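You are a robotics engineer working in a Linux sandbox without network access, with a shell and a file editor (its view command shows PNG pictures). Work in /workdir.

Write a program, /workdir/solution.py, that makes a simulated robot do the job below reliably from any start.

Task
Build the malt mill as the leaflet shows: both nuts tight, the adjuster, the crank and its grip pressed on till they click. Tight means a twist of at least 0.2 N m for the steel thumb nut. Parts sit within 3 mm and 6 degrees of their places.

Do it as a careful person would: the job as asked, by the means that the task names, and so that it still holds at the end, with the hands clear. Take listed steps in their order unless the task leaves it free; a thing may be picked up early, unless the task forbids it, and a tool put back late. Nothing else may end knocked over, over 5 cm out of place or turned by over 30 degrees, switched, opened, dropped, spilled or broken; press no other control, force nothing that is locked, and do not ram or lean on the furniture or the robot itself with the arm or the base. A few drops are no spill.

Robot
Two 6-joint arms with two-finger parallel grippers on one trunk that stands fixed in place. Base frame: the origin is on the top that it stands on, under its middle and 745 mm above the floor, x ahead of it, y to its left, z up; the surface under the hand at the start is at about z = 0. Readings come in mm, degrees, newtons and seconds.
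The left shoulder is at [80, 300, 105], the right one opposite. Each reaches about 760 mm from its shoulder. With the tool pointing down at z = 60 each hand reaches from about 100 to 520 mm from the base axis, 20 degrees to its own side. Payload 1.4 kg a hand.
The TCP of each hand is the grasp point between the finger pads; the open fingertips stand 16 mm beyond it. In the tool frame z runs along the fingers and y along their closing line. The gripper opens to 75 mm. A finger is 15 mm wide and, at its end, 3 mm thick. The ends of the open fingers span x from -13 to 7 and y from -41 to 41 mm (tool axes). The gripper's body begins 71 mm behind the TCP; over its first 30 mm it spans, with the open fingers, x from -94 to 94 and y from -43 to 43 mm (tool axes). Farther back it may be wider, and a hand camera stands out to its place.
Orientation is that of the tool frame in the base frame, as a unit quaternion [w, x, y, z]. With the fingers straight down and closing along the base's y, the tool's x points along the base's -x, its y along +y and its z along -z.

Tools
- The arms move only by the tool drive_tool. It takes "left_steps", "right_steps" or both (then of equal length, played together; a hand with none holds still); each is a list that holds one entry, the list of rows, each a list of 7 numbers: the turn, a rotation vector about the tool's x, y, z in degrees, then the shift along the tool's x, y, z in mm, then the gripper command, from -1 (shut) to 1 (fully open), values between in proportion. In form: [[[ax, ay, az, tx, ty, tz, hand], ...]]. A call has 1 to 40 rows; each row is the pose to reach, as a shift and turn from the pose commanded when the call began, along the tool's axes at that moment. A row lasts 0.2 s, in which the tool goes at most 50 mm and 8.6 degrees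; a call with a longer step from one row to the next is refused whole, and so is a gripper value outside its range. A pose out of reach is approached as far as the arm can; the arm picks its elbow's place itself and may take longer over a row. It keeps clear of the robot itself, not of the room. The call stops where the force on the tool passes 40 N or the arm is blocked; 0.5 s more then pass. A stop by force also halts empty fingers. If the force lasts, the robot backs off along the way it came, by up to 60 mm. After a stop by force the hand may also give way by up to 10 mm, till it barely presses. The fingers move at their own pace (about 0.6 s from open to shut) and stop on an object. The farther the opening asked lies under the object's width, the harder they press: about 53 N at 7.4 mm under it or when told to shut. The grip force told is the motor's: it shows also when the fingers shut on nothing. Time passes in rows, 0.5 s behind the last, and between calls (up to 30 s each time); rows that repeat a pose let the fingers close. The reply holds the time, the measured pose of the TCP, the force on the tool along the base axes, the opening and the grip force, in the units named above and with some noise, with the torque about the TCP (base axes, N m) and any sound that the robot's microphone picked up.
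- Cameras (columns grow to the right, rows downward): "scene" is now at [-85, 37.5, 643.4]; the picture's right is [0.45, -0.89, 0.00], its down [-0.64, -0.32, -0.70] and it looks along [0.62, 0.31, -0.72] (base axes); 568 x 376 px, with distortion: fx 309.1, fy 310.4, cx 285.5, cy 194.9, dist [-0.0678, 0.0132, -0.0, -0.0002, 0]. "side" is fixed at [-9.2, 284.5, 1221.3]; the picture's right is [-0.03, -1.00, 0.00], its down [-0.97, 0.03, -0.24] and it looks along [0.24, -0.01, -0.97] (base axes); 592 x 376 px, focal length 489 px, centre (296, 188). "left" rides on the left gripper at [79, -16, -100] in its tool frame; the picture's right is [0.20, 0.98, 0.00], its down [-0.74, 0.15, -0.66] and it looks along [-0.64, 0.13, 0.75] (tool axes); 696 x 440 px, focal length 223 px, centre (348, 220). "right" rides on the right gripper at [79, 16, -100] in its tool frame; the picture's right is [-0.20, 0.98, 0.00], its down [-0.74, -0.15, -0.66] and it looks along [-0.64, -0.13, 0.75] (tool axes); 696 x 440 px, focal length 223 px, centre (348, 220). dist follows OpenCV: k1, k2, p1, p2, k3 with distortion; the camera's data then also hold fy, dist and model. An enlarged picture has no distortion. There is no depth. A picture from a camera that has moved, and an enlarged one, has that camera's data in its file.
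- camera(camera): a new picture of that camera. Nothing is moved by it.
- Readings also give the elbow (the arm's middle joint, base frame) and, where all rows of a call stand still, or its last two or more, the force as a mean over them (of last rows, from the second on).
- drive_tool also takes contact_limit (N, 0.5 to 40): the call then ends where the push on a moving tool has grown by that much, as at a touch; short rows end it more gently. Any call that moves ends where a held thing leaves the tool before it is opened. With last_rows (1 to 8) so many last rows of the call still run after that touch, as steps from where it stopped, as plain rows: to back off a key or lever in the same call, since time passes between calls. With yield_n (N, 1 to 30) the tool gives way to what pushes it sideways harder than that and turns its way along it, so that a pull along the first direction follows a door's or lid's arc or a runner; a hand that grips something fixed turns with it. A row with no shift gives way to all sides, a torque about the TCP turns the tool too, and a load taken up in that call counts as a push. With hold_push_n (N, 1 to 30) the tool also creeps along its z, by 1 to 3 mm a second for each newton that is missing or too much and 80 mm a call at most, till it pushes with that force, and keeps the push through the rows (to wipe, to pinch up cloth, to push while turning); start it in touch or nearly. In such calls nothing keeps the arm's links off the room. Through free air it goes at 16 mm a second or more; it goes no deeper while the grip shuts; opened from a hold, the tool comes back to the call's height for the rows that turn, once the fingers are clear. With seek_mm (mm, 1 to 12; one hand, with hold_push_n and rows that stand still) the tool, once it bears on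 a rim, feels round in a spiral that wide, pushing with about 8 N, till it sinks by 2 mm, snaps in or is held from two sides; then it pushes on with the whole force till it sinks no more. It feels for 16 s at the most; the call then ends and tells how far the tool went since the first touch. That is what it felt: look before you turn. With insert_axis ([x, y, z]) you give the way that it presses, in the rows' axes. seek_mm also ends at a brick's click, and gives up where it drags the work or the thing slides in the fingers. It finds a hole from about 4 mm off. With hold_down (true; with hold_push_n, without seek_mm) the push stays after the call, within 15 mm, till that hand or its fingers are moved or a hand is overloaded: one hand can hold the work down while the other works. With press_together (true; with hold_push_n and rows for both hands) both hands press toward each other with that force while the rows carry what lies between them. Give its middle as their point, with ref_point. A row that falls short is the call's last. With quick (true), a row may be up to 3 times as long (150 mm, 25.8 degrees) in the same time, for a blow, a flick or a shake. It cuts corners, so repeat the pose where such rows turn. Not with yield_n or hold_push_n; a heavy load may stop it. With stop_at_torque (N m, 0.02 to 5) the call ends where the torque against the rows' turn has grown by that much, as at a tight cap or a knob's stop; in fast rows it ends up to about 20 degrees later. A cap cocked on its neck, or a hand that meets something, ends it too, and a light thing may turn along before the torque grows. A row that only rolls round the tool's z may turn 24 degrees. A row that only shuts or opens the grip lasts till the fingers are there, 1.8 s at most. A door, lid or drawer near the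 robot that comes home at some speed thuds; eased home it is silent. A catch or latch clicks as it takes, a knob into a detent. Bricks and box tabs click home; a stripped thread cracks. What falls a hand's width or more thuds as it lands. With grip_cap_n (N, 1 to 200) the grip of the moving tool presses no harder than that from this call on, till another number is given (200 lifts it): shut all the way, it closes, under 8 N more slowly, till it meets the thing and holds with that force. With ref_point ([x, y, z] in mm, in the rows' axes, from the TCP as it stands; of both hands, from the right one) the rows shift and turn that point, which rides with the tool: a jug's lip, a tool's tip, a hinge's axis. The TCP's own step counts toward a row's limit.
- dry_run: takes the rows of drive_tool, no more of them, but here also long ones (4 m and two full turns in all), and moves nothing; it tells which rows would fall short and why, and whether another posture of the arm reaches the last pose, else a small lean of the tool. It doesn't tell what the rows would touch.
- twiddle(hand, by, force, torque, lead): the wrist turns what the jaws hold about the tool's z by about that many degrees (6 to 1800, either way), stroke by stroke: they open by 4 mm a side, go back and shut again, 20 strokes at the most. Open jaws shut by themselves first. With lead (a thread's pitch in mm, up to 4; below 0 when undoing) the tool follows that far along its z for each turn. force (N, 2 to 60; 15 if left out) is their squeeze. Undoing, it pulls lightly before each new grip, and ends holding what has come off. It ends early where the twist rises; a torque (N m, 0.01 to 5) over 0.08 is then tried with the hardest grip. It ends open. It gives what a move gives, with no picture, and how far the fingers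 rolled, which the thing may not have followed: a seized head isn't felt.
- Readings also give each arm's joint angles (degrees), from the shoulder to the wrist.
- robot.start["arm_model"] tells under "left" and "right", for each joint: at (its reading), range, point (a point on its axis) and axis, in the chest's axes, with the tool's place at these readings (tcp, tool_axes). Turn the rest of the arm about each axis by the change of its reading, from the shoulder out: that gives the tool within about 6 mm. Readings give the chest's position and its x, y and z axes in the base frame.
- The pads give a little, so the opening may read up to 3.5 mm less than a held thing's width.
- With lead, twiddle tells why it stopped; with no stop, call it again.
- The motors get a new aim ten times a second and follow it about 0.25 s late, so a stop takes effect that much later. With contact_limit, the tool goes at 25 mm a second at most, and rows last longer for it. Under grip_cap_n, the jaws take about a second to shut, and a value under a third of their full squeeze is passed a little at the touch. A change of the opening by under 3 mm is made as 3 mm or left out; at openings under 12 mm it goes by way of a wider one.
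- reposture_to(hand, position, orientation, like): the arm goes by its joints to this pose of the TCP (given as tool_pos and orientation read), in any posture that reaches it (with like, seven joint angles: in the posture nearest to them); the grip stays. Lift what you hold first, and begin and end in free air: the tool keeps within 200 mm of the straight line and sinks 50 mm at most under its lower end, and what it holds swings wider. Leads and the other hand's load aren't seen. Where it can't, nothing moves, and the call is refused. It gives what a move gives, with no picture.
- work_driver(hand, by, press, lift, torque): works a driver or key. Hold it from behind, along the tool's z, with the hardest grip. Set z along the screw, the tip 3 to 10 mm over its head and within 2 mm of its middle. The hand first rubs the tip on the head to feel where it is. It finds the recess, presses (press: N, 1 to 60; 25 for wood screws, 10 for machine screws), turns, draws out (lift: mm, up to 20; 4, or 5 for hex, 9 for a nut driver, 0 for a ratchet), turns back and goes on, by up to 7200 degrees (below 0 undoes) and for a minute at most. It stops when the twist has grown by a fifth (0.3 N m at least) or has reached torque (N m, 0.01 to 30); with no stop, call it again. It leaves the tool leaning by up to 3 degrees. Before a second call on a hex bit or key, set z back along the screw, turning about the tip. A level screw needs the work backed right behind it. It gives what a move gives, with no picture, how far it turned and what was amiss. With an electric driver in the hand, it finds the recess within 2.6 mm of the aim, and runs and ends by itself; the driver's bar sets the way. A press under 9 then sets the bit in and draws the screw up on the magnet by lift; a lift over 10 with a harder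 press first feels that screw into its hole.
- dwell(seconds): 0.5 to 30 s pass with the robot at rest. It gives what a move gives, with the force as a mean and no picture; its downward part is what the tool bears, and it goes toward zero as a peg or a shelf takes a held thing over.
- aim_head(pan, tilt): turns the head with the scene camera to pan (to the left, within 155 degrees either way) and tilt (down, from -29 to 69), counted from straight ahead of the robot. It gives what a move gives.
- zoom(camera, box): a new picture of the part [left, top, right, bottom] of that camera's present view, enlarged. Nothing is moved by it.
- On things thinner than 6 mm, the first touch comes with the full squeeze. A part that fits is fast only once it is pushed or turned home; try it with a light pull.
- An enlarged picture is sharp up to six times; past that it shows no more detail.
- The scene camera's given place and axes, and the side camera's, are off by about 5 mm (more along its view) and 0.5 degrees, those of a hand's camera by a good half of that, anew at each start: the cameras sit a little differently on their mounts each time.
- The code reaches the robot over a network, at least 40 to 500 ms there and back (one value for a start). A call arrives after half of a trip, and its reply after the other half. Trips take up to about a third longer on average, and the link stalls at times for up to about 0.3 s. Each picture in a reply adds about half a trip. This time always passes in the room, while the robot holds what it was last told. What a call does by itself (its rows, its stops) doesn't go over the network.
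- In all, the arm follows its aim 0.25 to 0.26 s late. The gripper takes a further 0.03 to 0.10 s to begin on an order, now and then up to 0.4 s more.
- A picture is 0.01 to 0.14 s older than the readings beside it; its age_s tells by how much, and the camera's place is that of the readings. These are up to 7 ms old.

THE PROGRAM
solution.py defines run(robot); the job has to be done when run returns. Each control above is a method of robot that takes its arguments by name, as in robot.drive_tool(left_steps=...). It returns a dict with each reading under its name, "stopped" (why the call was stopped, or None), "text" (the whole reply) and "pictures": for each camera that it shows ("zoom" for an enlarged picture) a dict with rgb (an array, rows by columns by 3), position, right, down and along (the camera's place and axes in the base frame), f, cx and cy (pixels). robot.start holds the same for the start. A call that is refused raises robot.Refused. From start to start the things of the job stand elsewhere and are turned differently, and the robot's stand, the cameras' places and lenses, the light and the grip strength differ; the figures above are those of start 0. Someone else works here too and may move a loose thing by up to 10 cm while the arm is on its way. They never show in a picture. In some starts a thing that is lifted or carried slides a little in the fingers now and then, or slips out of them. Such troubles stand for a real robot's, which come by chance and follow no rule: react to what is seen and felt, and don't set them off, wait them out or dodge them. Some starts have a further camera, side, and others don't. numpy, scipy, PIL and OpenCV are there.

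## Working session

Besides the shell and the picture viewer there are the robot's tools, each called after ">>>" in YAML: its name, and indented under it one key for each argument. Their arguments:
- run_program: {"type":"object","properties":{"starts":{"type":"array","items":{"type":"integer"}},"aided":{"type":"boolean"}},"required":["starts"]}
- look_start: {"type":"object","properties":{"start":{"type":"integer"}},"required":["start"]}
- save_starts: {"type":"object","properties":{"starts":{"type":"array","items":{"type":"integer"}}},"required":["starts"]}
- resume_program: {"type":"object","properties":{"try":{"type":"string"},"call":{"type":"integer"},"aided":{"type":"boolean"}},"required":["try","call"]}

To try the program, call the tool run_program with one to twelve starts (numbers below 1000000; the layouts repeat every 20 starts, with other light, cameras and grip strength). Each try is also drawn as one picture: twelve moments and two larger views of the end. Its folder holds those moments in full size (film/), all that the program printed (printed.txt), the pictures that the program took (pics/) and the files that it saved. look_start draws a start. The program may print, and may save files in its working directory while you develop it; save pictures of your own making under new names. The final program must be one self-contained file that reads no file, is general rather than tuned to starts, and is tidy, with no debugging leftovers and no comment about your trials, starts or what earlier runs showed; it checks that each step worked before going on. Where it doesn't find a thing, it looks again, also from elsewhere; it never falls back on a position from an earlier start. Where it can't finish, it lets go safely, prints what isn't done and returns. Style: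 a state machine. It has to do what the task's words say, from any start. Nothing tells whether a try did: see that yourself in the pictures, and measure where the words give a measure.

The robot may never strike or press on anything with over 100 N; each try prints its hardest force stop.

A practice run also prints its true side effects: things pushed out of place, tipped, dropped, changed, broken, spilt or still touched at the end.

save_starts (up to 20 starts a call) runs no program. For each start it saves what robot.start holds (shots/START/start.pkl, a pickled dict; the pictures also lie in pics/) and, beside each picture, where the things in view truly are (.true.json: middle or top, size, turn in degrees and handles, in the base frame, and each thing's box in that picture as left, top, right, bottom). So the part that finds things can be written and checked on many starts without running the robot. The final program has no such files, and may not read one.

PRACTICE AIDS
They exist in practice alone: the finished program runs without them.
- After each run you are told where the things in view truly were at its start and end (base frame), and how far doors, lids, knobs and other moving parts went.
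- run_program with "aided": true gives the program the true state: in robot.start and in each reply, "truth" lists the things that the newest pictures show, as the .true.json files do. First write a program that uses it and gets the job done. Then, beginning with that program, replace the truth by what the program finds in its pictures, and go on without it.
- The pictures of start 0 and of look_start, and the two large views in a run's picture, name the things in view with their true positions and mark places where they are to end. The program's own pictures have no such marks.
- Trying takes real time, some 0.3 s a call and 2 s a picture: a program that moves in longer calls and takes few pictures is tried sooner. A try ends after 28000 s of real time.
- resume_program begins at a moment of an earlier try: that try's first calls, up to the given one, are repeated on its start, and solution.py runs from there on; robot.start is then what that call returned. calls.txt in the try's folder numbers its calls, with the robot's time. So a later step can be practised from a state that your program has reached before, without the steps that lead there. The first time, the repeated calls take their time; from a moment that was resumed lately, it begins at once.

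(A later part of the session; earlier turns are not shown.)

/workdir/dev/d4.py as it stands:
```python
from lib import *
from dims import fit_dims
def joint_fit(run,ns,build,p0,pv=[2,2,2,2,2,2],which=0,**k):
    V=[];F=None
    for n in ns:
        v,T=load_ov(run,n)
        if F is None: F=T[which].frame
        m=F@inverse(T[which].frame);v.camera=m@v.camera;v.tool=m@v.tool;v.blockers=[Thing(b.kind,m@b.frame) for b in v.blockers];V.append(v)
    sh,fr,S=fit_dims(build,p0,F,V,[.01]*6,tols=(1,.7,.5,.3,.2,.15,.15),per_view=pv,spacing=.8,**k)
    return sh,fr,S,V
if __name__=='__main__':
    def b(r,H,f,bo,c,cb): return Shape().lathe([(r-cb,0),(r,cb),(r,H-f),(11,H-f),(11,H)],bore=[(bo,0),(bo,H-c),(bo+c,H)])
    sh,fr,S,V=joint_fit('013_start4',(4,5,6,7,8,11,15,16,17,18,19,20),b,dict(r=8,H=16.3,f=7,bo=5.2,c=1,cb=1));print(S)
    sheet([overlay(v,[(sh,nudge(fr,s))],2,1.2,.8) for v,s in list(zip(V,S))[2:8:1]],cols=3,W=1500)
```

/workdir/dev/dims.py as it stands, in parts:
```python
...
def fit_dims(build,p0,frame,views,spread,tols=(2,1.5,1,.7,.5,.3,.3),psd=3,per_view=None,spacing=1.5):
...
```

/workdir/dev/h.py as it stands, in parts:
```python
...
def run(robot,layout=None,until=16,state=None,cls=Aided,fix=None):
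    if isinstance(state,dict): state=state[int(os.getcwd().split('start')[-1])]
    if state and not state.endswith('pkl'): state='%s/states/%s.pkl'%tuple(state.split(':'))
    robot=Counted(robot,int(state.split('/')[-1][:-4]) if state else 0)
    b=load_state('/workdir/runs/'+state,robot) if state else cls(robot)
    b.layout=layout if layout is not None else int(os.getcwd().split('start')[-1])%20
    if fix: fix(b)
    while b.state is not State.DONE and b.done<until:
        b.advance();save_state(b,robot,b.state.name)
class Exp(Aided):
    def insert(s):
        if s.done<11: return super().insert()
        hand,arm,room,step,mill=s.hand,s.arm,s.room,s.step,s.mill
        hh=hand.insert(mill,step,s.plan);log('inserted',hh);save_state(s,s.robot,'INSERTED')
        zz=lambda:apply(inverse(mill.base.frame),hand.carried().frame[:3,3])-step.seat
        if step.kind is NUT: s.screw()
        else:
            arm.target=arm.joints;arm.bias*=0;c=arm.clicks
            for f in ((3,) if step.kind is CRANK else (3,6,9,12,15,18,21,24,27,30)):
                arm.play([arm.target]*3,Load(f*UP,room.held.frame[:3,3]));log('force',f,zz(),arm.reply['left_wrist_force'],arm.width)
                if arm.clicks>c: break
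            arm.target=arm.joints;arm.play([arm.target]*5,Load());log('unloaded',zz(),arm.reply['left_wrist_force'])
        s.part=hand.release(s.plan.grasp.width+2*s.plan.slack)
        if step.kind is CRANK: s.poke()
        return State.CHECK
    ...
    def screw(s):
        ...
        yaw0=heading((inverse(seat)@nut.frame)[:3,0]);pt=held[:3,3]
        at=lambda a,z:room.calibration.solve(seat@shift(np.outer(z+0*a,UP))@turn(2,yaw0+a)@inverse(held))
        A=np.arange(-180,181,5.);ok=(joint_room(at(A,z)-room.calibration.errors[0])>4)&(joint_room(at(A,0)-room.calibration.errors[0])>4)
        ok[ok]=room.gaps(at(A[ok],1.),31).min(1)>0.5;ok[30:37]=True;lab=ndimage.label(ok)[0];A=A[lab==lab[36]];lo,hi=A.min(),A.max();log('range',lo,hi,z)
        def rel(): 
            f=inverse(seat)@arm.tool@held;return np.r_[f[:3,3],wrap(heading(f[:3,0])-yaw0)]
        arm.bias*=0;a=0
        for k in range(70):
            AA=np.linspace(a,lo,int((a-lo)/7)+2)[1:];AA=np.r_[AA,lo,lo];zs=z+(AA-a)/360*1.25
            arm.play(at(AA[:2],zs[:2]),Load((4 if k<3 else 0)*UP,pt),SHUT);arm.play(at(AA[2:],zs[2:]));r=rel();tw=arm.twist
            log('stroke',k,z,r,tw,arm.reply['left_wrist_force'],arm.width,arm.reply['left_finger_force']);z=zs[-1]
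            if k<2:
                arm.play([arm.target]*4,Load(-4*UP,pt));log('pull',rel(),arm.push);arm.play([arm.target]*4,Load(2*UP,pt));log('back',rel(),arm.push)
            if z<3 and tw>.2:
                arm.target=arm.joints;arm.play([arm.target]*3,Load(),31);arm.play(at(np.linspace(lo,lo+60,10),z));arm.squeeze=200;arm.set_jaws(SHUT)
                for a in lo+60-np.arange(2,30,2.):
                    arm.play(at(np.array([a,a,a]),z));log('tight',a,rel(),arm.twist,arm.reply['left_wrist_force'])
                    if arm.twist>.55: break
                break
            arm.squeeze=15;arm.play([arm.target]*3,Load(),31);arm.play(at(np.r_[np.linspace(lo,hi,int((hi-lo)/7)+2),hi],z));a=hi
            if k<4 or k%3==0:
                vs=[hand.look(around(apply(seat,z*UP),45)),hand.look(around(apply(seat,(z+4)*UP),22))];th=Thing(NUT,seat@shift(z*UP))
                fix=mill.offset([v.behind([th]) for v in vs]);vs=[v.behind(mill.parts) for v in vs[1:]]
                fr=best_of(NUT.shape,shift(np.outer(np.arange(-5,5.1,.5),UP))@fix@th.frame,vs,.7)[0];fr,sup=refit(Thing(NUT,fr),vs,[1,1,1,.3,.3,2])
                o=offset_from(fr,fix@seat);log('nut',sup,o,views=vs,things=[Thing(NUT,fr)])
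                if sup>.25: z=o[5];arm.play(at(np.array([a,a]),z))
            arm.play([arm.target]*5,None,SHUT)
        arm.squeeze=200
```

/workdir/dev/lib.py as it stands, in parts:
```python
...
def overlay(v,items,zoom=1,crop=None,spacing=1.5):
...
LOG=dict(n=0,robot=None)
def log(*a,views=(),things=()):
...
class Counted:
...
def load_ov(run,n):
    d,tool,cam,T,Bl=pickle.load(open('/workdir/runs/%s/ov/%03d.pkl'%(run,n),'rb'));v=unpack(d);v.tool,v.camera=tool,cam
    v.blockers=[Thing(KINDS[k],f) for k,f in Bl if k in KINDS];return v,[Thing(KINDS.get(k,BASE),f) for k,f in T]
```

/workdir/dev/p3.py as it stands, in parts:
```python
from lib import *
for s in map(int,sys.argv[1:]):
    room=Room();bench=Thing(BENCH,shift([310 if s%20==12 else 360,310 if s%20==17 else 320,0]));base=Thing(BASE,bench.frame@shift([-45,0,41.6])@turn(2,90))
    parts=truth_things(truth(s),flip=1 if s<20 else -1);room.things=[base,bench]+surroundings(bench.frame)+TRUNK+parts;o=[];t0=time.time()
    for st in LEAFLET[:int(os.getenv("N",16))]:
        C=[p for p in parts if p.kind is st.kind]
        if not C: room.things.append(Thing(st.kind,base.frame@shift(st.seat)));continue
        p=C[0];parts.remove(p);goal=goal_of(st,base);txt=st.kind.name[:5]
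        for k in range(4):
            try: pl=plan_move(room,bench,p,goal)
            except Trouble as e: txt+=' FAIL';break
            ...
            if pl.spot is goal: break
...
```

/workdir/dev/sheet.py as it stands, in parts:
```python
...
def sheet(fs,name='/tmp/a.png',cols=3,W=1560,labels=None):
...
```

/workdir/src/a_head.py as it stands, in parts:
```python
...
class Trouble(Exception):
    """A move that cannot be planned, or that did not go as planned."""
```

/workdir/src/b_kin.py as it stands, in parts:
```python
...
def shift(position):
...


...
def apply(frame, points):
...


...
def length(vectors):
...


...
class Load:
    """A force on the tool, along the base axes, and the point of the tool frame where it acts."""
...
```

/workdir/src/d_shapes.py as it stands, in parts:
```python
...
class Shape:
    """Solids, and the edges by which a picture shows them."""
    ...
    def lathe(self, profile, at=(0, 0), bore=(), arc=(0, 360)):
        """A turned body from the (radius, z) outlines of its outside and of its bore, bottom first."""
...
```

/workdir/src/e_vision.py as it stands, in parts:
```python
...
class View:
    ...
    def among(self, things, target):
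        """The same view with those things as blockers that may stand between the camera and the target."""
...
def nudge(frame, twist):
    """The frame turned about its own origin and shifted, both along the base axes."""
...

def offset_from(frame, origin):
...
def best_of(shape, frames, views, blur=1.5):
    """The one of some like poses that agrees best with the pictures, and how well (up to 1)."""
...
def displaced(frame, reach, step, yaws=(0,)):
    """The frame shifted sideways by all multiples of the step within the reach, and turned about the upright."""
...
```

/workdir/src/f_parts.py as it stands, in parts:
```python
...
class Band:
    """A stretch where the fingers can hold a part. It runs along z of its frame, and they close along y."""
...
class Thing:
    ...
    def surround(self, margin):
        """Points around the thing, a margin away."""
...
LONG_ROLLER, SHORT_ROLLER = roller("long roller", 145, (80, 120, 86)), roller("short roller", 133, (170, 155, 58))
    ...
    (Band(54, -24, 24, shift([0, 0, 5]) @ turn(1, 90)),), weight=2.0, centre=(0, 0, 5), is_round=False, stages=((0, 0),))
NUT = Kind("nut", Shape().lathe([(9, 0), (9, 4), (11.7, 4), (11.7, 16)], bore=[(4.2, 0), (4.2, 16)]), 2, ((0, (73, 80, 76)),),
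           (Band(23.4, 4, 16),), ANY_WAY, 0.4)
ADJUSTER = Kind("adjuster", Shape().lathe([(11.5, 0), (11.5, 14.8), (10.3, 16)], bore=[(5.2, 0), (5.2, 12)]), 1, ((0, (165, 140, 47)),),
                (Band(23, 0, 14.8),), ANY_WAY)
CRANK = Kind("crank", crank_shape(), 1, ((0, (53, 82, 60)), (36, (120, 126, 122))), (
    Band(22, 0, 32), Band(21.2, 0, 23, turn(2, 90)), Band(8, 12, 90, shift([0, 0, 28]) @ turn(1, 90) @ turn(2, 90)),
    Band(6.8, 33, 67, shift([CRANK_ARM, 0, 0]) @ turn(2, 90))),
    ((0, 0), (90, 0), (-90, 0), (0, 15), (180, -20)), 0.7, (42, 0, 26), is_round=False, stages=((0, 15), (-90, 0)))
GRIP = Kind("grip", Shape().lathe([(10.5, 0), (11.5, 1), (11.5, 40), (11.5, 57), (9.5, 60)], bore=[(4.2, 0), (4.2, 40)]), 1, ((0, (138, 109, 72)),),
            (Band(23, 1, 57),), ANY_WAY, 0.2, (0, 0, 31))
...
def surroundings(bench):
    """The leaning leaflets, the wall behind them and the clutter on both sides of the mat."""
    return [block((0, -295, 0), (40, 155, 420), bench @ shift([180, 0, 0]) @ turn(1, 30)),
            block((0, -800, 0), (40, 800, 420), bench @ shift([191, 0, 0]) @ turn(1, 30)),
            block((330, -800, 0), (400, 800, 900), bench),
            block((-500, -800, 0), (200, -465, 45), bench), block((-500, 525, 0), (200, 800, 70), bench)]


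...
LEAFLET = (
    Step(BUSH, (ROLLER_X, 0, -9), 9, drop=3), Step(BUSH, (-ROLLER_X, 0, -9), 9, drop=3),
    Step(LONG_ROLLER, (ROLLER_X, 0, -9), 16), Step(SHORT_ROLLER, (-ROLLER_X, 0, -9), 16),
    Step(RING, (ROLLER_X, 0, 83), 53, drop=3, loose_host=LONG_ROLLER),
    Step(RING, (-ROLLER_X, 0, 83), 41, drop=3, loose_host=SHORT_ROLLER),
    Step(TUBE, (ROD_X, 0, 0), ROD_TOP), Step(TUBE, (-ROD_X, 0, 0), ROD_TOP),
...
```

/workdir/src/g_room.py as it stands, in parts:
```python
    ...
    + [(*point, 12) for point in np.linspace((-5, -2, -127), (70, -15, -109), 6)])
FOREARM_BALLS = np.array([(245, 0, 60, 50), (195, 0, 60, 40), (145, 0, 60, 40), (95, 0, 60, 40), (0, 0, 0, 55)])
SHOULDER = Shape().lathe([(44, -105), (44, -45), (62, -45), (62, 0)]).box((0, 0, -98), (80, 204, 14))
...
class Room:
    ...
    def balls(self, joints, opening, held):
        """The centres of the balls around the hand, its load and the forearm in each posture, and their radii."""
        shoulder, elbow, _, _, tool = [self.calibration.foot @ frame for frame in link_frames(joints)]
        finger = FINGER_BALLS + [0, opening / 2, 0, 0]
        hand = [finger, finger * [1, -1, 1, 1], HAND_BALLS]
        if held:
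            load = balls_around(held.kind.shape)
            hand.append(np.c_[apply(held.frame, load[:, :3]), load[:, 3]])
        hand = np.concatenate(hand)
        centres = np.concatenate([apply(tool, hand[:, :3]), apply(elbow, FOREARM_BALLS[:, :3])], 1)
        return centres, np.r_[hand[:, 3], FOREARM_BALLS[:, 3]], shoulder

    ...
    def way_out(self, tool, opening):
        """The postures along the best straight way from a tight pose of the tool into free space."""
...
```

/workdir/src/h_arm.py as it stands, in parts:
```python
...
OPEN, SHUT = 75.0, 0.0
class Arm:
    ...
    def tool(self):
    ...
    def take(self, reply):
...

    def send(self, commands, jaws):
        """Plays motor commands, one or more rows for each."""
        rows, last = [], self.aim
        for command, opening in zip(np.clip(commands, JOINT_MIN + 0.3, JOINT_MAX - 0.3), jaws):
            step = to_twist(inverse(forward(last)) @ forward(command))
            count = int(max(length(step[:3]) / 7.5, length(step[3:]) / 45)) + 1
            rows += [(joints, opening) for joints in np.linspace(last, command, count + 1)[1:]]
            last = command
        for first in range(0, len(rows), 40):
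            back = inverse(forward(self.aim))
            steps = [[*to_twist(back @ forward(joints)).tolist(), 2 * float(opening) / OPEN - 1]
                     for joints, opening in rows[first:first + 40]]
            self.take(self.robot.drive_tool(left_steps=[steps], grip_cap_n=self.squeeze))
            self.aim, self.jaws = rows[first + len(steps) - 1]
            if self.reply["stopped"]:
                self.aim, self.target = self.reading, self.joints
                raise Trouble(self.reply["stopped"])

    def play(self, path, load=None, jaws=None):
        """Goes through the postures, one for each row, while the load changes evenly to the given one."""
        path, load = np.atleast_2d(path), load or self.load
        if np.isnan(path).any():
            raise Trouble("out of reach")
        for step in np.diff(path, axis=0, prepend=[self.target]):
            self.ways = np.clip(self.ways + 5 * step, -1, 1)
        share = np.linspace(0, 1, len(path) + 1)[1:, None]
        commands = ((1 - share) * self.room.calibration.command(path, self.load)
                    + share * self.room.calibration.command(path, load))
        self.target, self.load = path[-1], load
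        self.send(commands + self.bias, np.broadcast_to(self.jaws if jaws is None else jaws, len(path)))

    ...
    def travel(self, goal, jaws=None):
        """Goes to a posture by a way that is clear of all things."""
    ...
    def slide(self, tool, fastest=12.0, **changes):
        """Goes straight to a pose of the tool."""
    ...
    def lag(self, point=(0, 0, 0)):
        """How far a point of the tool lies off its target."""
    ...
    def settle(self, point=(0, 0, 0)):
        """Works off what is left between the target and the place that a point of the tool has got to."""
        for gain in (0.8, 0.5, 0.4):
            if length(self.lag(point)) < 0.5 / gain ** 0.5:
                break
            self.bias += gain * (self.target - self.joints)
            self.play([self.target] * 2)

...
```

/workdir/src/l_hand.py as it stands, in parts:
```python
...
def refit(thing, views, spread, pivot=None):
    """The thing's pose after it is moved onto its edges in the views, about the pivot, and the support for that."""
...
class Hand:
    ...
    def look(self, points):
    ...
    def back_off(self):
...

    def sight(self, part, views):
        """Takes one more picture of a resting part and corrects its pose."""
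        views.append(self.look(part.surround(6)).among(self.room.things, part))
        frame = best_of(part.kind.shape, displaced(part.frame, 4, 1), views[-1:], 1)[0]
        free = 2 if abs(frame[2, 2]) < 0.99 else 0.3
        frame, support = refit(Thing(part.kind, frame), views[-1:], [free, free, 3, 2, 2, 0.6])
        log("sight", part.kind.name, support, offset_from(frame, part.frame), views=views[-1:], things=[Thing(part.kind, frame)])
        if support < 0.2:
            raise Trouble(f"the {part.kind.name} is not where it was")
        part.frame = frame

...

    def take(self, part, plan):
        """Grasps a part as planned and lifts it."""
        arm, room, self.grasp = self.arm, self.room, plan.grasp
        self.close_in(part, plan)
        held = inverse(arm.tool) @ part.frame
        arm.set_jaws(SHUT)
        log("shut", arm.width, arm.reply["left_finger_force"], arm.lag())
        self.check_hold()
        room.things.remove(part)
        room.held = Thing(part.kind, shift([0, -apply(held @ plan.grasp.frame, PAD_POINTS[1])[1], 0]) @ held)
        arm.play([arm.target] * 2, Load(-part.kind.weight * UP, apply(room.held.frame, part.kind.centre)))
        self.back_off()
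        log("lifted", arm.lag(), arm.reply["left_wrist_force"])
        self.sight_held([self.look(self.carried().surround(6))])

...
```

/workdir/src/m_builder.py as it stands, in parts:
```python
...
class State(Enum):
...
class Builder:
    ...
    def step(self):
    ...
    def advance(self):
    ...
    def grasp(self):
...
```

View /tmp/a.png

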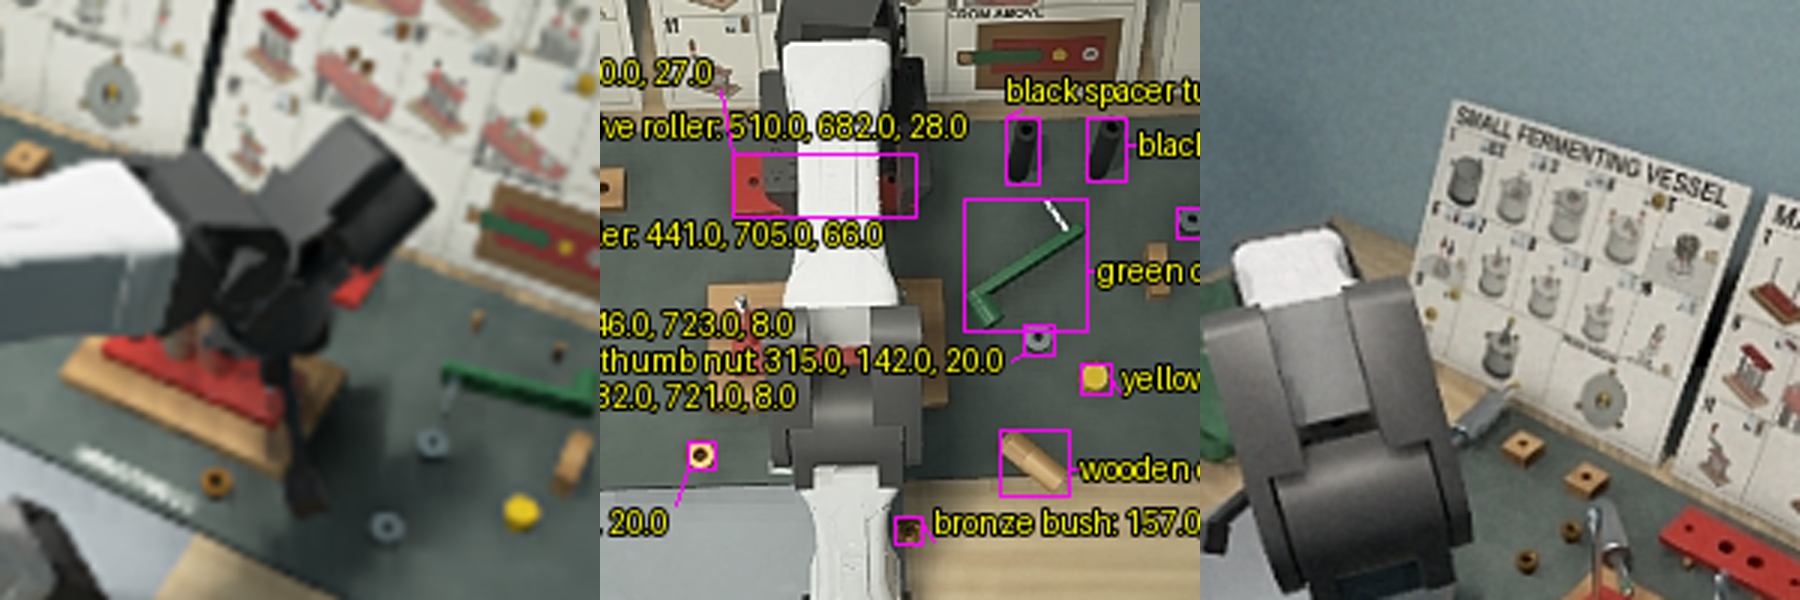

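```bash
cd /workdir/dev; cat > d5.py <<'E'
from d4 import *
def b(R,H,c,r,bo): return Shape().lathe([(r,0),(r,c),(R,c),(R,H)],bore=[(bo,0),(bo,H)])
sh,fr,S,V=joint_fit('023_start3',(164,165,166,167,168),b,dict(R=11.8,H=16,c=5.5,r=8.3,bo=4.1),pv=[.5,.5,.5,3,3,1]);print(S)
ims=[overlay(v,[(sh,nudge(fr,s))],2,1.2,.8) for v,s in list(zip(V,S))[2:]]
def b(R,r,j,L,H,c,cb): return Shape().lathe([(r-c,0),(r,c),(r,j),(R-cb,j),(R,j+cb),(R,L-cb),(R-cb,L),(r,L),(r,H-c),(r-c,H)])
sh,fr,S,V=joint_fit('020_start10',(1,2,3,4,6,7,8,9,14),b,dict(R=16,r=5,j=16,L=92,H=145,c=1,cb=1));
ims+=[overlay(v,[(sh,nudge(fr,s))],2,1.1,.8) for v,s in list(zip(V,S))[4::2]]
sheet(ims,cols=3,W=1500)
E
OMP_NUM_THREADS=1 python d5.py
```

```text
R=11.52(0.08) H=16.44(0.71) c=5.34(0.78) r=8.06(0.14) bo=4.25(0.04) | pos [285.95 180.6   12.54] z [ 0.   -0.01  1.  ] yaw -157.2 sup 0.77 5 shift rms [1.69 1.01 0.54]
[[-0.22  0.09  0.   -0.01 -0.22 -0.72]
 [-0.28 -0.01  0.   -0.04 -0.22 -0.46]
 [ 0.02  0.11  0.    1.02  0.63  0.11]
 [ 0.12  0.06  0.    1.85  1.16  0.35]
 [ 0.22 -0.05 -0.    4.55  2.48  0.76]]
R=16.05(0.06) r=4.86(0.02) j=14.95(0.06) L=91.15(0.36) H=142.94(0.56) c=0.00(0.03) cb=1.17(0.02) | pos [405.86 465.35  27.73] z [ 0.93 -0.36  0.  ] yaw -111.2 sup 0.75 9 shift rms [0.08 0.23 0.68]
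```

View /tmp/a.png

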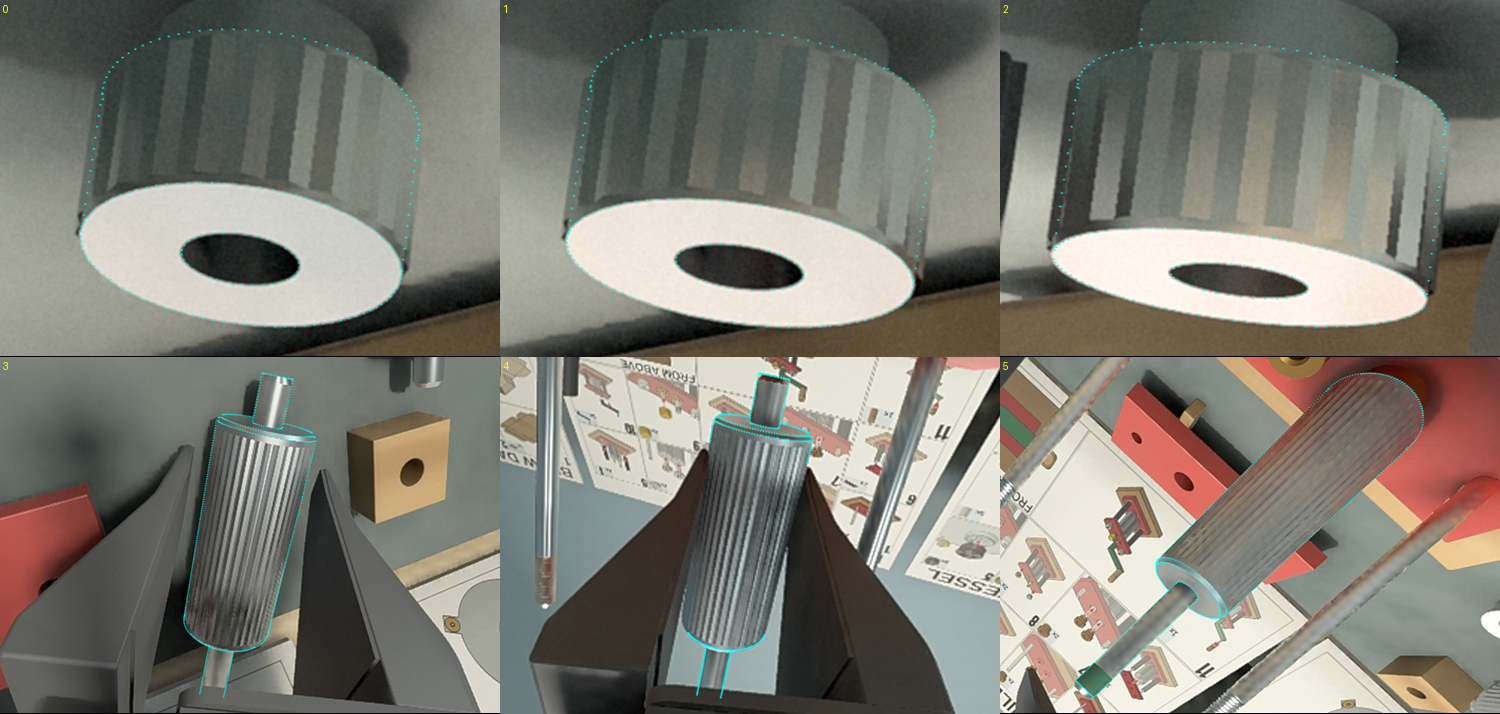

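```bash
cd /workdir/dev; cat > d5.py <<'E'
from d4 import *
def raw_fit(run,ns,build,p0,pv=[.15,.15,.15,.7,.7,.7],**k):
    V=[load_ov(run,n)[0] for n in ns];F=load_ov(run,ns[0])[1][0].frame
    sh,fr,S=fit_dims(build,p0,F,V,[.5,.5,.01,3,3,1],tols=(2,1.5,1,.7,.5,.3,.2,.15,.15),per_view=pv,spacing=.8,**k);return sh,fr,S,V
if __name__=='__main__':
  def b(R,c,r,bo,ch): return Shape().lathe([(r,0),(r,c),(R,c),(R,16-ch),(R-ch,16)],bore=[(bo,0),(bo,16)])
  sh,fr,S,V=raw_fit('023_start3',(164,165,166,167,168),b,dict(R=11.9,c=6,r=8.5,bo=4.1,ch=.8));print(S)
  sheet([overlay(v,[(sh,nudge(fr,s))],2,1.5,.8) for v,s in list(zip(V,S))[0:]],cols=3,W=1500)
E
OMP_NUM_THREADS=1 python d5.py
```

```text
R=11.50(0.04) c=4.95(0.05) r=8.05(0.08) bo=4.24(0.03) ch=0.00(0.01) | pos [285.84 180.72  12.47] z [-0. -0.  1.] yaw -157.2 sup 0.82 5 shift rms [0.15 0.37 0.13]
[[-0.02  0.    0.    0.1  -0.36 -0.13]
 [-0.05  0.03  0.    0.06 -0.49  0.21]
 [ 0.02 -0.   -0.    0.14  0.51  0.  ]
 [ 0.02  0.01 -0.   -0.27  0.16 -0.13]
 [ 0.01 -0.03 -0.   -0.05  0.19  0.  ]]
```

View /tmp/a.png

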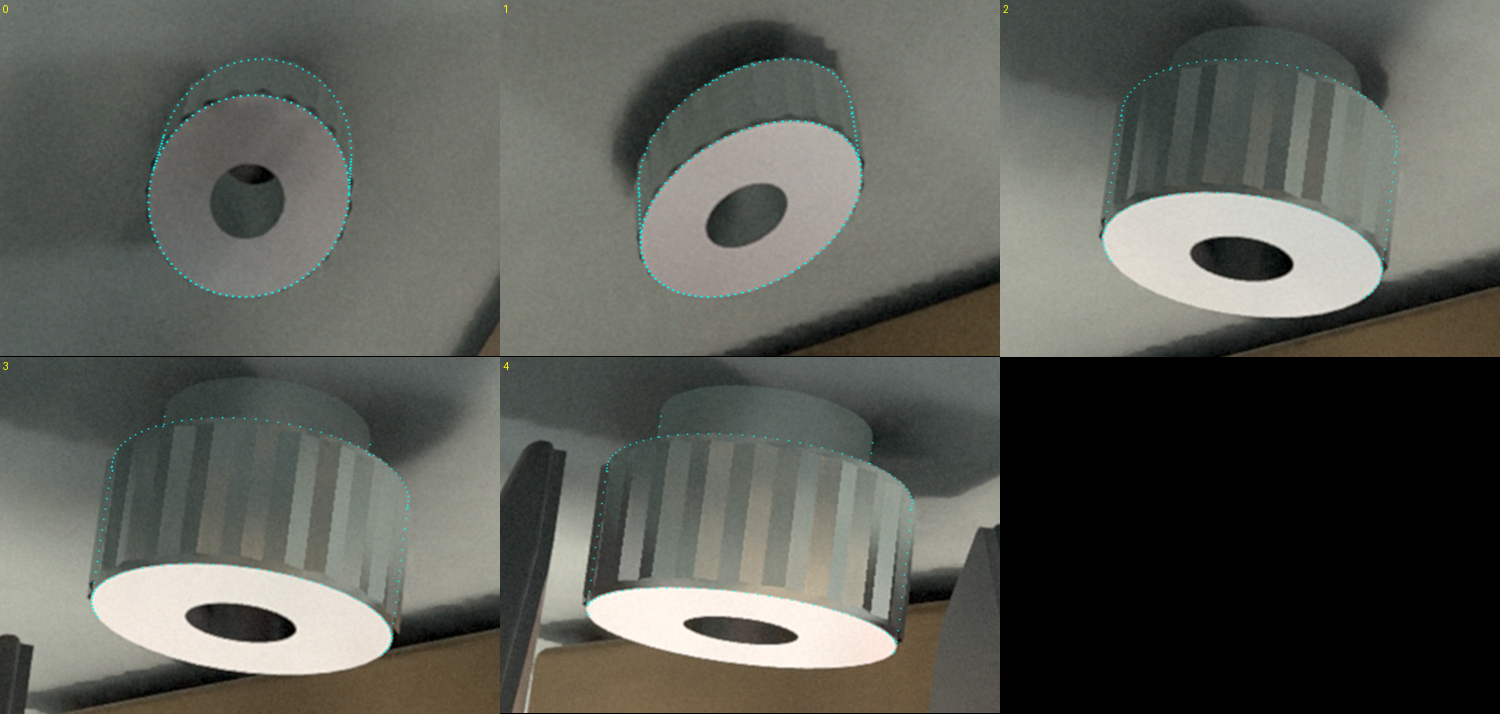

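```bash
cd /workdir; python - <<'E'
s=open('src/f_parts.py').read()
s=s.replace('Shape().lathe([(9, 0), (9, 4), (11.7, 4), (11.7, 16)], bore=[(4.2, 0), (4.2, 16)])','Shape().lathe([(8, 0), (8, 5), (11.8, 5), (11.8, 15.6), (11.5, 16)], bore=[(4.25, 0), (4.25, 16)])').replace("(Band(23.4, 4, 16),)","(Band(23.6, 5, 16),)")
s=s.replace("bench @ shift([180, 0, 0])","bench @ shift([175, 0, 0])").replace("bench @ shift([191, 0, 0])","bench @ shift([186, 0, 0])")
open('src/f_parts.py','w').write(s)
s=open('src/g_room.py').read()
s=s.replace("FOREARM_BALLS = np","WRIST_BALLS = np.array([(50, 0, -74, 36), (73, 0, -74, 38), (45, 0, -30, 36)])\nFOREARM_BALLS = np")
s=s.replace("shoulder, elbow, _, _, tool = [self","shoulder, elbow, knuckle, _, tool = [self")
s=s.replace("""        centres = np.concatenate([apply(tool, hand[:, :3]), apply(elbow, FOREARM_BALLS[:, :3])], 1)
        return centres, np.r_[hand[:, 3], FOREARM_BALLS[:, 3]], shoulder""","""        links = (tool, hand), (knuckle, WRIST_BALLS), (elbow, FOREARM_BALLS)
        centres = np.concatenate([apply(frame, balls[:, :3]) for frame, balls in links], 1)
        return centres, np.concatenate([balls[:, 3] for _, balls in links]), shoulder""")
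open('src/g_room.py','w').write(s)
s=open('src/h_arm.py').read()
s=s.replace("def send(self, commands, jaws):","def send(self, commands, jaws, quick):").replace("count = int(max(length(step[:3]) / 7.5, length(step[3:]) / 45)) + 1","count = int(max(length(step[:3]) / (24 if quick else 7.5), length(step[3:]) / 45)) + 1")
s=s.replace("grip_cap_n=self.squeeze)","grip_cap_n=self.squeeze, quick=quick)").replace("def play(self, path, load=None, jaws=None):","def play(self, path, load=None, jaws=None, quick=False):").replace("if jaws is None else jaws, len(path)))","if jaws is None else jaws, len(path)), quick)")
s=s.replace("""        for gain in (0.8, 0.5, 0.4):
            if length(self.lag(point)) < 0.5 / gain ** 0.5:
                break
            self.bias += gain * (self.target - self.joints)""","""        for _ in range(2):
            if length(self.lag(point)) < 1.1:
                break
            self.bias += 0.6 * (self.target - self.joints)""")
open('src/h_arm.py','w').write(s)
s=open('src/l_hand.py').read()
old=s[s.index("    def sight(self, part, views):"):s.index("    def take(self, part, plan):")]
new='''    def sight(self, part, expected):
        """Takes one more picture of a resting part and corrects its pose, which may have changed a little."""
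        views, tilt = [self.look(part.surround(8)).among(self.room.things, part)], 2 if abs(expected[2, 2]) < 0.99 else 0.3
        frame, support = refit(Thing(part.kind, expected), views, [tilt / 2, tilt / 2, 1, 0.8, 0.8, 0.6])
        moved = best_of(part.kind.shape, displaced(expected, 7, 1, (-4, 0, 4)), views, 1)[0]
        other = refit(Thing(part.kind, moved), views, [tilt, tilt, 3, 2, 2, 0.6])
        if other[1] > support + 0.08:
            frame, support = other
        log("sight", part.kind.name, support, other[1], offset_from(frame, expected), views=views, things=[Thing(part.kind, frame)])
        part.frame = frame
        if support < 0.22 or length(offset_from(frame, expected)[3:]) > 4.5:
            raise Trouble(f"the {part.kind.name} is not where it was")

    def close_in(self, part, plan):
        """Puts the open fingers around a part, looking at it on the way."""
        arm, room = self.arm, self.room
        part.frame, opening = plan.source, plan.grasp.width + 2 * plan.slack
        path = room.way_out(part.frame @ plan.grasp.frame, opening)
        away = room.calibration.tool(path[-1])[:3, 3] - room.calibration.tool(path[0])[:3, 3]
        arm.travel(path[-1], opening)
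        for share in (0.55, 0):
            self.sight(part, plan.source)
            arm.slide(shift(share * away) @ part.frame @ plan.grasp.frame, 6)
            arm.settle()
        self.sight(part, plan.source)
        miss = apply(part.frame @ plan.grasp.frame - arm.tool, PAD_POINTS[1])
        log("miss", miss, arm.lag(), arm.width)
        if length(miss) > 3.2:
            raise Trouble(f"the fingers do not get around the {part.kind.name}")

'''
s=s.replace(old,new);open('src/l_hand.py','w').write(s)
s=open('dev/h.py').read()
s=s.replace("if s.done<11: return","if s.step.kind not in(NUT,ADJUSTER,CRANK,GRIP): return")
s=s.replace("    robot=Counted(","""    st=int(os.getcwd().split('start')[-1])
    if cls.__name__=='Exp':
        lib.LEAFLET=[LEAFLET[i] for i in((6,7,8,11,12) if st==3 else (0,2,14,15) if st==4 else (1,3,13,0,2,14,15))];until=len(lib.LEAFLET)
        LEAFLET[13].loose_host=SHORT_ROLLER;LEAFLET[14].loose_host=LONG_ROLLER
    robot=Counted(""")
s=s.replace("AA=np.linspace(a,lo,int((a-lo)/7)+2)[1:]","Q=s.done==4 and k>3;D=21 if Q else 7;AA=np.linspace(a,lo,int((a-lo)/D)+2)[1:]")
s=s.replace("arm.play(at(AA[:2],zs[:2]),Load((4 if k<3 else 0)*UP,pt),SHUT);arm.play(at(AA[2:],zs[2:]));","k<3 and arm.play([arm.target]*2,Load(4*UP,pt));arm.play(at(AA,zs),quick=Q);")
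s=s.replace("int((hi-lo)/7)+2),hi],z));","int((hi-lo)/D)+2),hi],z),quick=Q);").replace("if k<4 or k%3==0:","if k<4 or k%4==0:").replace("arm.play([arm.target]*5,None,SHUT)","arm.play([arm.target]*(2 if Q else 4),None,SHUT)")
s=s.replace("        b.advance();","""        try: b.advance()
        except Trouble as e:
            log('TROUBLE',e);LOG['t']=LOG.get('t',0)+1
            if b.room.held or LOG['t']>3: raise
            b.hand.back_off();b.state=State.INSPECT
        """)
open('dev/h.py','w').write(s)
E
cd dev; python -c "import h"; export OMP_NUM_THREADS=1 N=16; (timeout 170 python p3.py 4 9 > /tmp/p1.txt & timeout 170 python p3.py 10 3 > /tmp/p2.txt; wait); cat /tmp/p1.txt /tmp/p2.txt
```

```text
4 114s bush 17, bush 16, long  25(w32 tilt-32/-179 z39>tilt59/-30 z96), short 22(w32 tilt49/-22 z62>tilt49/78 z95), ring 20, ring 20, tube 11, tube 11, end p 20, bush 18, bush 18, nut 16, nut 16, adjus 16, crank 24(w22 tilt10/89 z37>tilt25/-29 z44) > 12, grip 14
10 117s bush 16, bush 17, long  25(w32 tilt-30/158 z36>tilt59/-30 z95), short 29(w10 tilt25/-176 z37>tilt-80/149 z138), ring 20, ring 20, tube 11, tube 11, end p 20, bush 18, bush 18, nut 16, nut 16, adjus 16, crank 31(w7 tilt-40/-170 z32>tilt51/-47 z53) > 15, grip 17
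```

>>> run_program:
  starts: [3,4,10]

```text
start 3: the program crashed; ended at 313 s after 167 calls; force stops 0; side effects: none; picture: runs/024_start3/film.png
truly, at the start (base frame, mm): bronze bush middle [241.0, 516.0, 20.0], turned -69.0 degrees; bronze bush middle [332.0, 481.0, 20.0], turned -114.0 degrees; bronze bush middle [391.0, 474.0, 20.0], turned 29.0 degrees; bronze bush middle [390.0, 685.0, 20.0], turned 36.0 degrees; long drive roller middle [393.0, 425.0, 32.0], turned 141.0 degrees; short idler roller middle [478.0, 673.0, 28.0], turned 100.0 degrees; white thrust ring middle [343.0, 763.0, 5.0], turned -33.0 degrees; black spacer tube middle [470.0, 150.0, 59.0], turned -90.0 degrees; white thrust ring middle [213.0, 461.0, 17.0], turned 104.0 degrees; black spacer tube middle [470.0, 80.0, 59.0], turned -90.0 degrees; red end plate middle [460.0, 320.0, 27.0], turned -90.0 degrees; steel thumb nut middle [292.0, 182.0, 20.0], turned 106.0 degrees; steel thumb nut middle [294.0, 105.0, 20.0], turned 3.0 degrees; yellow gap adjuster middle [287.0, 50.0, 20.0], turned 76.0 degrees; green crank middle [380.0, 35.0, 46.0], turned -25.0 degrees; wooden crank grip middle [444.0, -36.0, 23.0], turned -120.0 degrees
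truly, at the end (base frame, mm): bronze bush middle [241.0, 516.0, 20.0], turned -69.0 degrees; bronze bush middle [332.0, 481.0, 20.0], turned -114.0 degrees; bronze bush middle [391.0, 474.0, 20.0], turned 29.0 degrees; bronze bush middle [390.0, 685.0, 20.0], turned 36.0 degrees; long drive roller middle [393.0, 425.0, 32.0], turned 141.0 degrees; short idler roller middle [478.0, 673.0, 28.0], turned 100.0 degrees; white thrust ring middle [343.0, 763.0, 5.0], turned -33.0 degrees; black spacer tube middle [315.0, 380.0, 89.0], turned -32.0 degrees; white thrust ring middle [213.0, 461.0, 17.0], turned 104.0 degrees; black spacer tube middle [315.0, 260.0, 89.0], turned -19.0 degrees; red end plate middle [315.0, 321.0, 140.0], turned -90.0 degrees; steel thumb nut middle [328.0, 192.0, 24.0], turned 126.0 degrees; steel thumb nut middle [294.0, 105.0, 20.0], turned 3.0 degrees; yellow gap adjuster middle [287.0, 50.0, 20.0], turned 76.0 degrees; green crank middle [380.0, 35.0, 46.0], turned -25.0 degrees; wooden crank grip middle [444.0, -36.0, 23.0], turned -120.0 degrees
Traceback (most recent call last):
  File "solution.py", line 3, in run
    def run(robot): h.run(robot,until=16,state=None,cls=h.Exp)
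                    ~~~~~^^^^^^^^^^^^^^^^^^^^^^^^^^^^^^^^^^^^^
  File "/workdir/dev/h.py", line 26, in run
    try: b.advance()
         ~~~~~~~~~^^
  File "/workdir/src/m_builder.py", line 39, in advance
    self.state = getattr(self, self.state.name.lower())()
                 ~~~~~~~~~~~~~~~~~~~~~~~~~~~~~~~~~~~~~~^^
  File "/workdir/dev/h.py", line 36, in insert
    hh=hand.insert(mill,step,s.plan);log('inserted',hh);save_state(s,s.robot,'INSERTED')
  File "/workdir/src/l_hand.py", line 201, in insert
    self.come_in(tool_at(height))
    ~~~~~~~~~~~~^^^^^^^^^^^^^^^^^
  File "/workdir/src/l_hand.py", line 96, in come_in
    self.arm.travel(path[-1], opening)
    ~~~~~~~~~~~~~~~^^^^^^^^^^^^^^^^^^^
  File "/workdir/src/h_arm.py", line 100, in travel
    self.glide(*self.room.route(self.target, goal, max(self.width, jaws or 0)), jaws=jaws)
    ~~~~~~~~~~^^^^^^^^^^^^^^^^^^^^^^^^^^^^^^^^^^^^^^^^^^^^^^^^^^^^^^^^^^^^^^^^^^^^^^^^^^^^
  File "/workdir/src/h_arm.py", line 95, in glide
    self.play(np.stack([np.interp(times, time, angles) for angles in path.T], 1), **changes)
    ~~~~~~~~~^^^^^^^^^^^^^^^^^^^^^^^^^^^^^^^^^^^^^^^^^^^^^^^^^^^^^^^^^^^^^^^^^^^^^^^^^^^^^^^
  File "/workdir/src/h_arm.py", line 86, in play
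    self.send(commands + self.bias, np.broadcast_to(self.jaws if jaws is None else jaws, len(path)), quick)
    ~~~~~~~~~^^^^^^^^^^^^^^^^^^^^^^^^^^^^^^^^^^^^^^^^^^^^^^^^^^^^^^^^^^^^^^^^^^^^^^^^^^^^^^^^^^^^^^^^^^^^^^
  File "/workdir/src/h_arm.py", line 73, in send
    raise Trouble(self.reply["stopped"])
lib.Trouble: stopped in row 6 (left hand): the held thing left the tool; the commanded pose is now the measured one

start 4: the program crashed; ended at 411 s after 213 calls; force stops 0; side effects: none; picture: runs/024_start4/film.png
truly, at the start (base frame, mm): bronze bush middle [201.0, 704.0, 8.0], turned -104.0 degrees; bronze bush middle [303.0, 452.0, 20.0], turned 117.0 degrees; bronze bush middle [287.0, 676.0, 20.0], turned 103.0 degrees; bronze bush middle [297.0, 633.0, 20.0], turned 64.0 degrees; long drive roller middle [477.0, 645.0, 28.0], turned 97.0 degrees; short idler roller middle [448.0, 699.0, 66.0], turned -28.0 degrees; white thrust ring middle [404.0, 479.0, 17.0], turned 121.0 degrees; black spacer tube middle [470.0, 150.0, 59.0], turned -90.0 degrees; white thrust ring middle [355.0, 460.0, 17.0], turned -68.0 degrees; black spacer tube middle [470.0, 80.0, 59.0], turned -90.0 degrees; red end plate middle [460.0, 320.0, 27.0], turned -90.0 degrees; steel thumb nut middle [292.0, 172.0, 20.0], turned -104.0 degrees; steel thumb nut middle [411.0, 112.0, 20.0], turned 103.0 degrees; yellow gap adjuster middle [330.0, 20.0, 20.0], turned -143.0 degrees; green crank middle [370.0, 80.0, 46.0], turned 90.0 degrees; wooden crank grip middle [208.0, 70.0, 24.0], turned 176.0 degrees
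truly, at the end (base frame, mm): bronze bush middle [316.0, 336.0, 41.0], turned 107.0 degrees; bronze bush middle [303.0, 452.0, 20.0], turned 117.0 degrees; bronze bush middle [287.0, 676.0, 20.0], turned 103.0 degrees; bronze bush middle [297.0, 633.0, 20.0], turned 64.0 degrees; long drive roller middle [316.0, 337.0, 106.0], turned 142.0 degrees; short idler roller middle [448.0, 699.0, 66.0], turned -28.0 degrees; white thrust ring middle [404.0, 479.0, 17.0], turned 121.0 degrees; black spacer tube middle [470.0, 150.0, 59.0], turned -90.0 degrees; white thrust ring middle [355.0, 460.0, 17.0], turned -68.0 degrees; black spacer tube middle [470.0, 80.0, 59.0], turned -90.0 degrees; red end plate middle [460.0, 320.0, 27.0], turned -90.0 degrees; steel thumb nut middle [292.0, 172.0, 20.0], turned -104.0 degrees; steel thumb nut middle [411.0, 112.0, 20.0], turned 103.0 degrees; yellow gap adjuster middle [330.0, 20.0, 20.0], turned -143.0 degrees; green crank middle [314.0, 387.0, 195.0], turned -88.0 degrees; wooden crank grip middle [207.0, 65.0, 23.0], turned -103.0 degrees
Traceback (most recent call last):
  File "solution.py", line 3, in run
    def run(robot): h.run(robot,until=16,state=None,cls=h.Exp)
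                    ~~~~~^^^^^^^^^^^^^^^^^^^^^^^^^^^^^^^^^^^^^
  File "/workdir/dev/h.py", line 26, in run
    try: b.advance()
         ~~~~~~~~~^^
  File "/workdir/src/m_builder.py", line 39, in advance
    self.state = getattr(self, self.state.name.lower())()
                 ~~~~~~~~~~~~~~~~~~~~~~~~~~~~~~~~~~~~~~^^
  File "/workdir/dev/h.py", line 11, in survey
    if self.mill.parts or self.loose: raise Trouble('lost '+self.step.kind.name)
                                      ^^^^^^^^^^^^^^^^^^^^^^^^^^^^^^^^^^^^^^^^^^
lib.Trouble: lost grip

start 10: the program crashed; ended at 289 s after 165 calls; force stops 0; side effects: mm bush1 is still touched; picture: runs/024_start10/film.png
truly, at the start (base frame, mm): bronze bush middle [262.0, 579.0, 20.0], turned -107.0 degrees; bronze bush middle [368.0, 609.0, 20.0], turned 24.0 degrees; bronze bush middle [232.0, 260.0, 20.0], turned -46.0 degrees; bronze bush middle [238.0, 651.0, 20.0], turned 30.0 degrees; long drive roller middle [482.0, 434.0, 28.0], turned 68.0 degrees; short idler roller middle [363.0, 518.0, 28.0], turned -91.0 degrees; white thrust ring middle [418.0, 674.0, 17.0], turned 139.0 degrees; black spacer tube middle [470.0, 150.0, 59.0], turned -90.0 degrees; white thrust ring middle [382.0, 465.0, 17.0], turned 146.0 degrees; black spacer tube middle [470.0, 80.0, 59.0], turned -90.0 degrees; red end plate middle [460.0, 320.0, 27.0], turned -90.0 degrees; steel thumb nut middle [337.0, 135.0, 20.0], turned 179.0 degrees; steel thumb nut middle [255.0, 135.0, 20.0], turned -15.0 degrees; yellow gap adjuster middle [314.0, 55.0, 20.0], turned -65.0 degrees; green crank middle [413.0, 95.0, 23.0], turned -80.0 degrees; wooden crank grip middle [151.0, 38.0, 11.0], turned 54.0 degrees
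truly, at the end (base frame, mm): bronze bush middle [316.0, 304.0, 41.0], turned -22.0 degrees; bronze bush middle [365.0, 608.0, 45.0], turned 25.0 degrees; bronze bush middle [232.0, 260.0, 20.0], turned -46.0 degrees; bronze bush middle [238.0, 651.0, 20.0], turned 30.0 degrees; long drive roller middle [482.0, 434.0, 28.0], turned 68.0 degrees; short idler roller middle [316.0, 304.0, 100.0], turned 9.0 degrees; white thrust ring middle [418.0, 674.0, 17.0], turned 139.0 degrees; black spacer tube middle [470.0, 150.0, 59.0], turned -90.0 degrees; white thrust ring middle [382.0, 465.0, 17.0], turned 146.0 degrees; black spacer tube middle [470.0, 80.0, 59.0], turned -90.0 degrees; red end plate middle [460.0, 320.0, 27.0], turned -90.0 degrees; steel thumb nut middle [337.0, 135.0, 20.0], turned 178.0 degrees; steel thumb nut middle [255.0, 135.0, 20.0], turned -16.0 degrees; yellow gap adjuster middle [316.0, 304.0, 163.0], turned -19.0 degrees; green crank middle [413.0, 95.0, 23.0], turned -80.0 degrees; wooden crank grip middle [151.0, 38.0, 11.0], turned 54.0 degrees
Traceback (most recent call last):
  File "solution.py", line 3, in run
    def run(robot): h.run(robot,until=16,state=None,cls=h.Exp)
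                    ~~~~~^^^^^^^^^^^^^^^^^^^^^^^^^^^^^^^^^^^^^
  File "/workdir/dev/h.py", line 26, in run
    try: b.advance()
         ~~~~~~~~~^^
  File "/workdir/src/m_builder.py", line 39, in advance
    self.state = getattr(self, self.state.name.lower())()
                 ~~~~~~~~~~~~~~~~~~~~~~~~~~~~~~~~~~~~~~^^
  File "/workdir/dev/h.py", line 34, in insert
    if s.step.kind not in(NUT,ADJUSTER,CRANK,GRIP): return super().insert()
                                                           ~~~~~~~~~~~~~~^^
  File "/workdir/src/m_builder.py", line 106, in insert
    height = self.hand.insert(self.mill, self.step, self.plan)
  File "/workdir/src/l_hand.py", line 201, in insert
    self.come_in(tool_at(height))
    ~~~~~~~~~~~~^^^^^^^^^^^^^^^^^
  File "/workdir/src/l_hand.py", line 96, in come_in
    self.arm.travel(path[-1], opening)
    ~~~~~~~~~~~~~~~^^^^^^^^^^^^^^^^^^^
  File "/workdir/src/h_arm.py", line 100, in travel
    self.glide(*self.room.route(self.target, goal, max(self.width, jaws or 0)), jaws=jaws)
                ~~~~~~~~~~~~~~~^^^^^^^^^^^^^^^^^^^^^^^^^^^^^^^^^^^^^^^^^^^^^^^
  File "/workdir/src/g_room.py", line 126, in route
    raise Trouble("no free way for the arm")
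lib.Trouble: no free way for the arm
```

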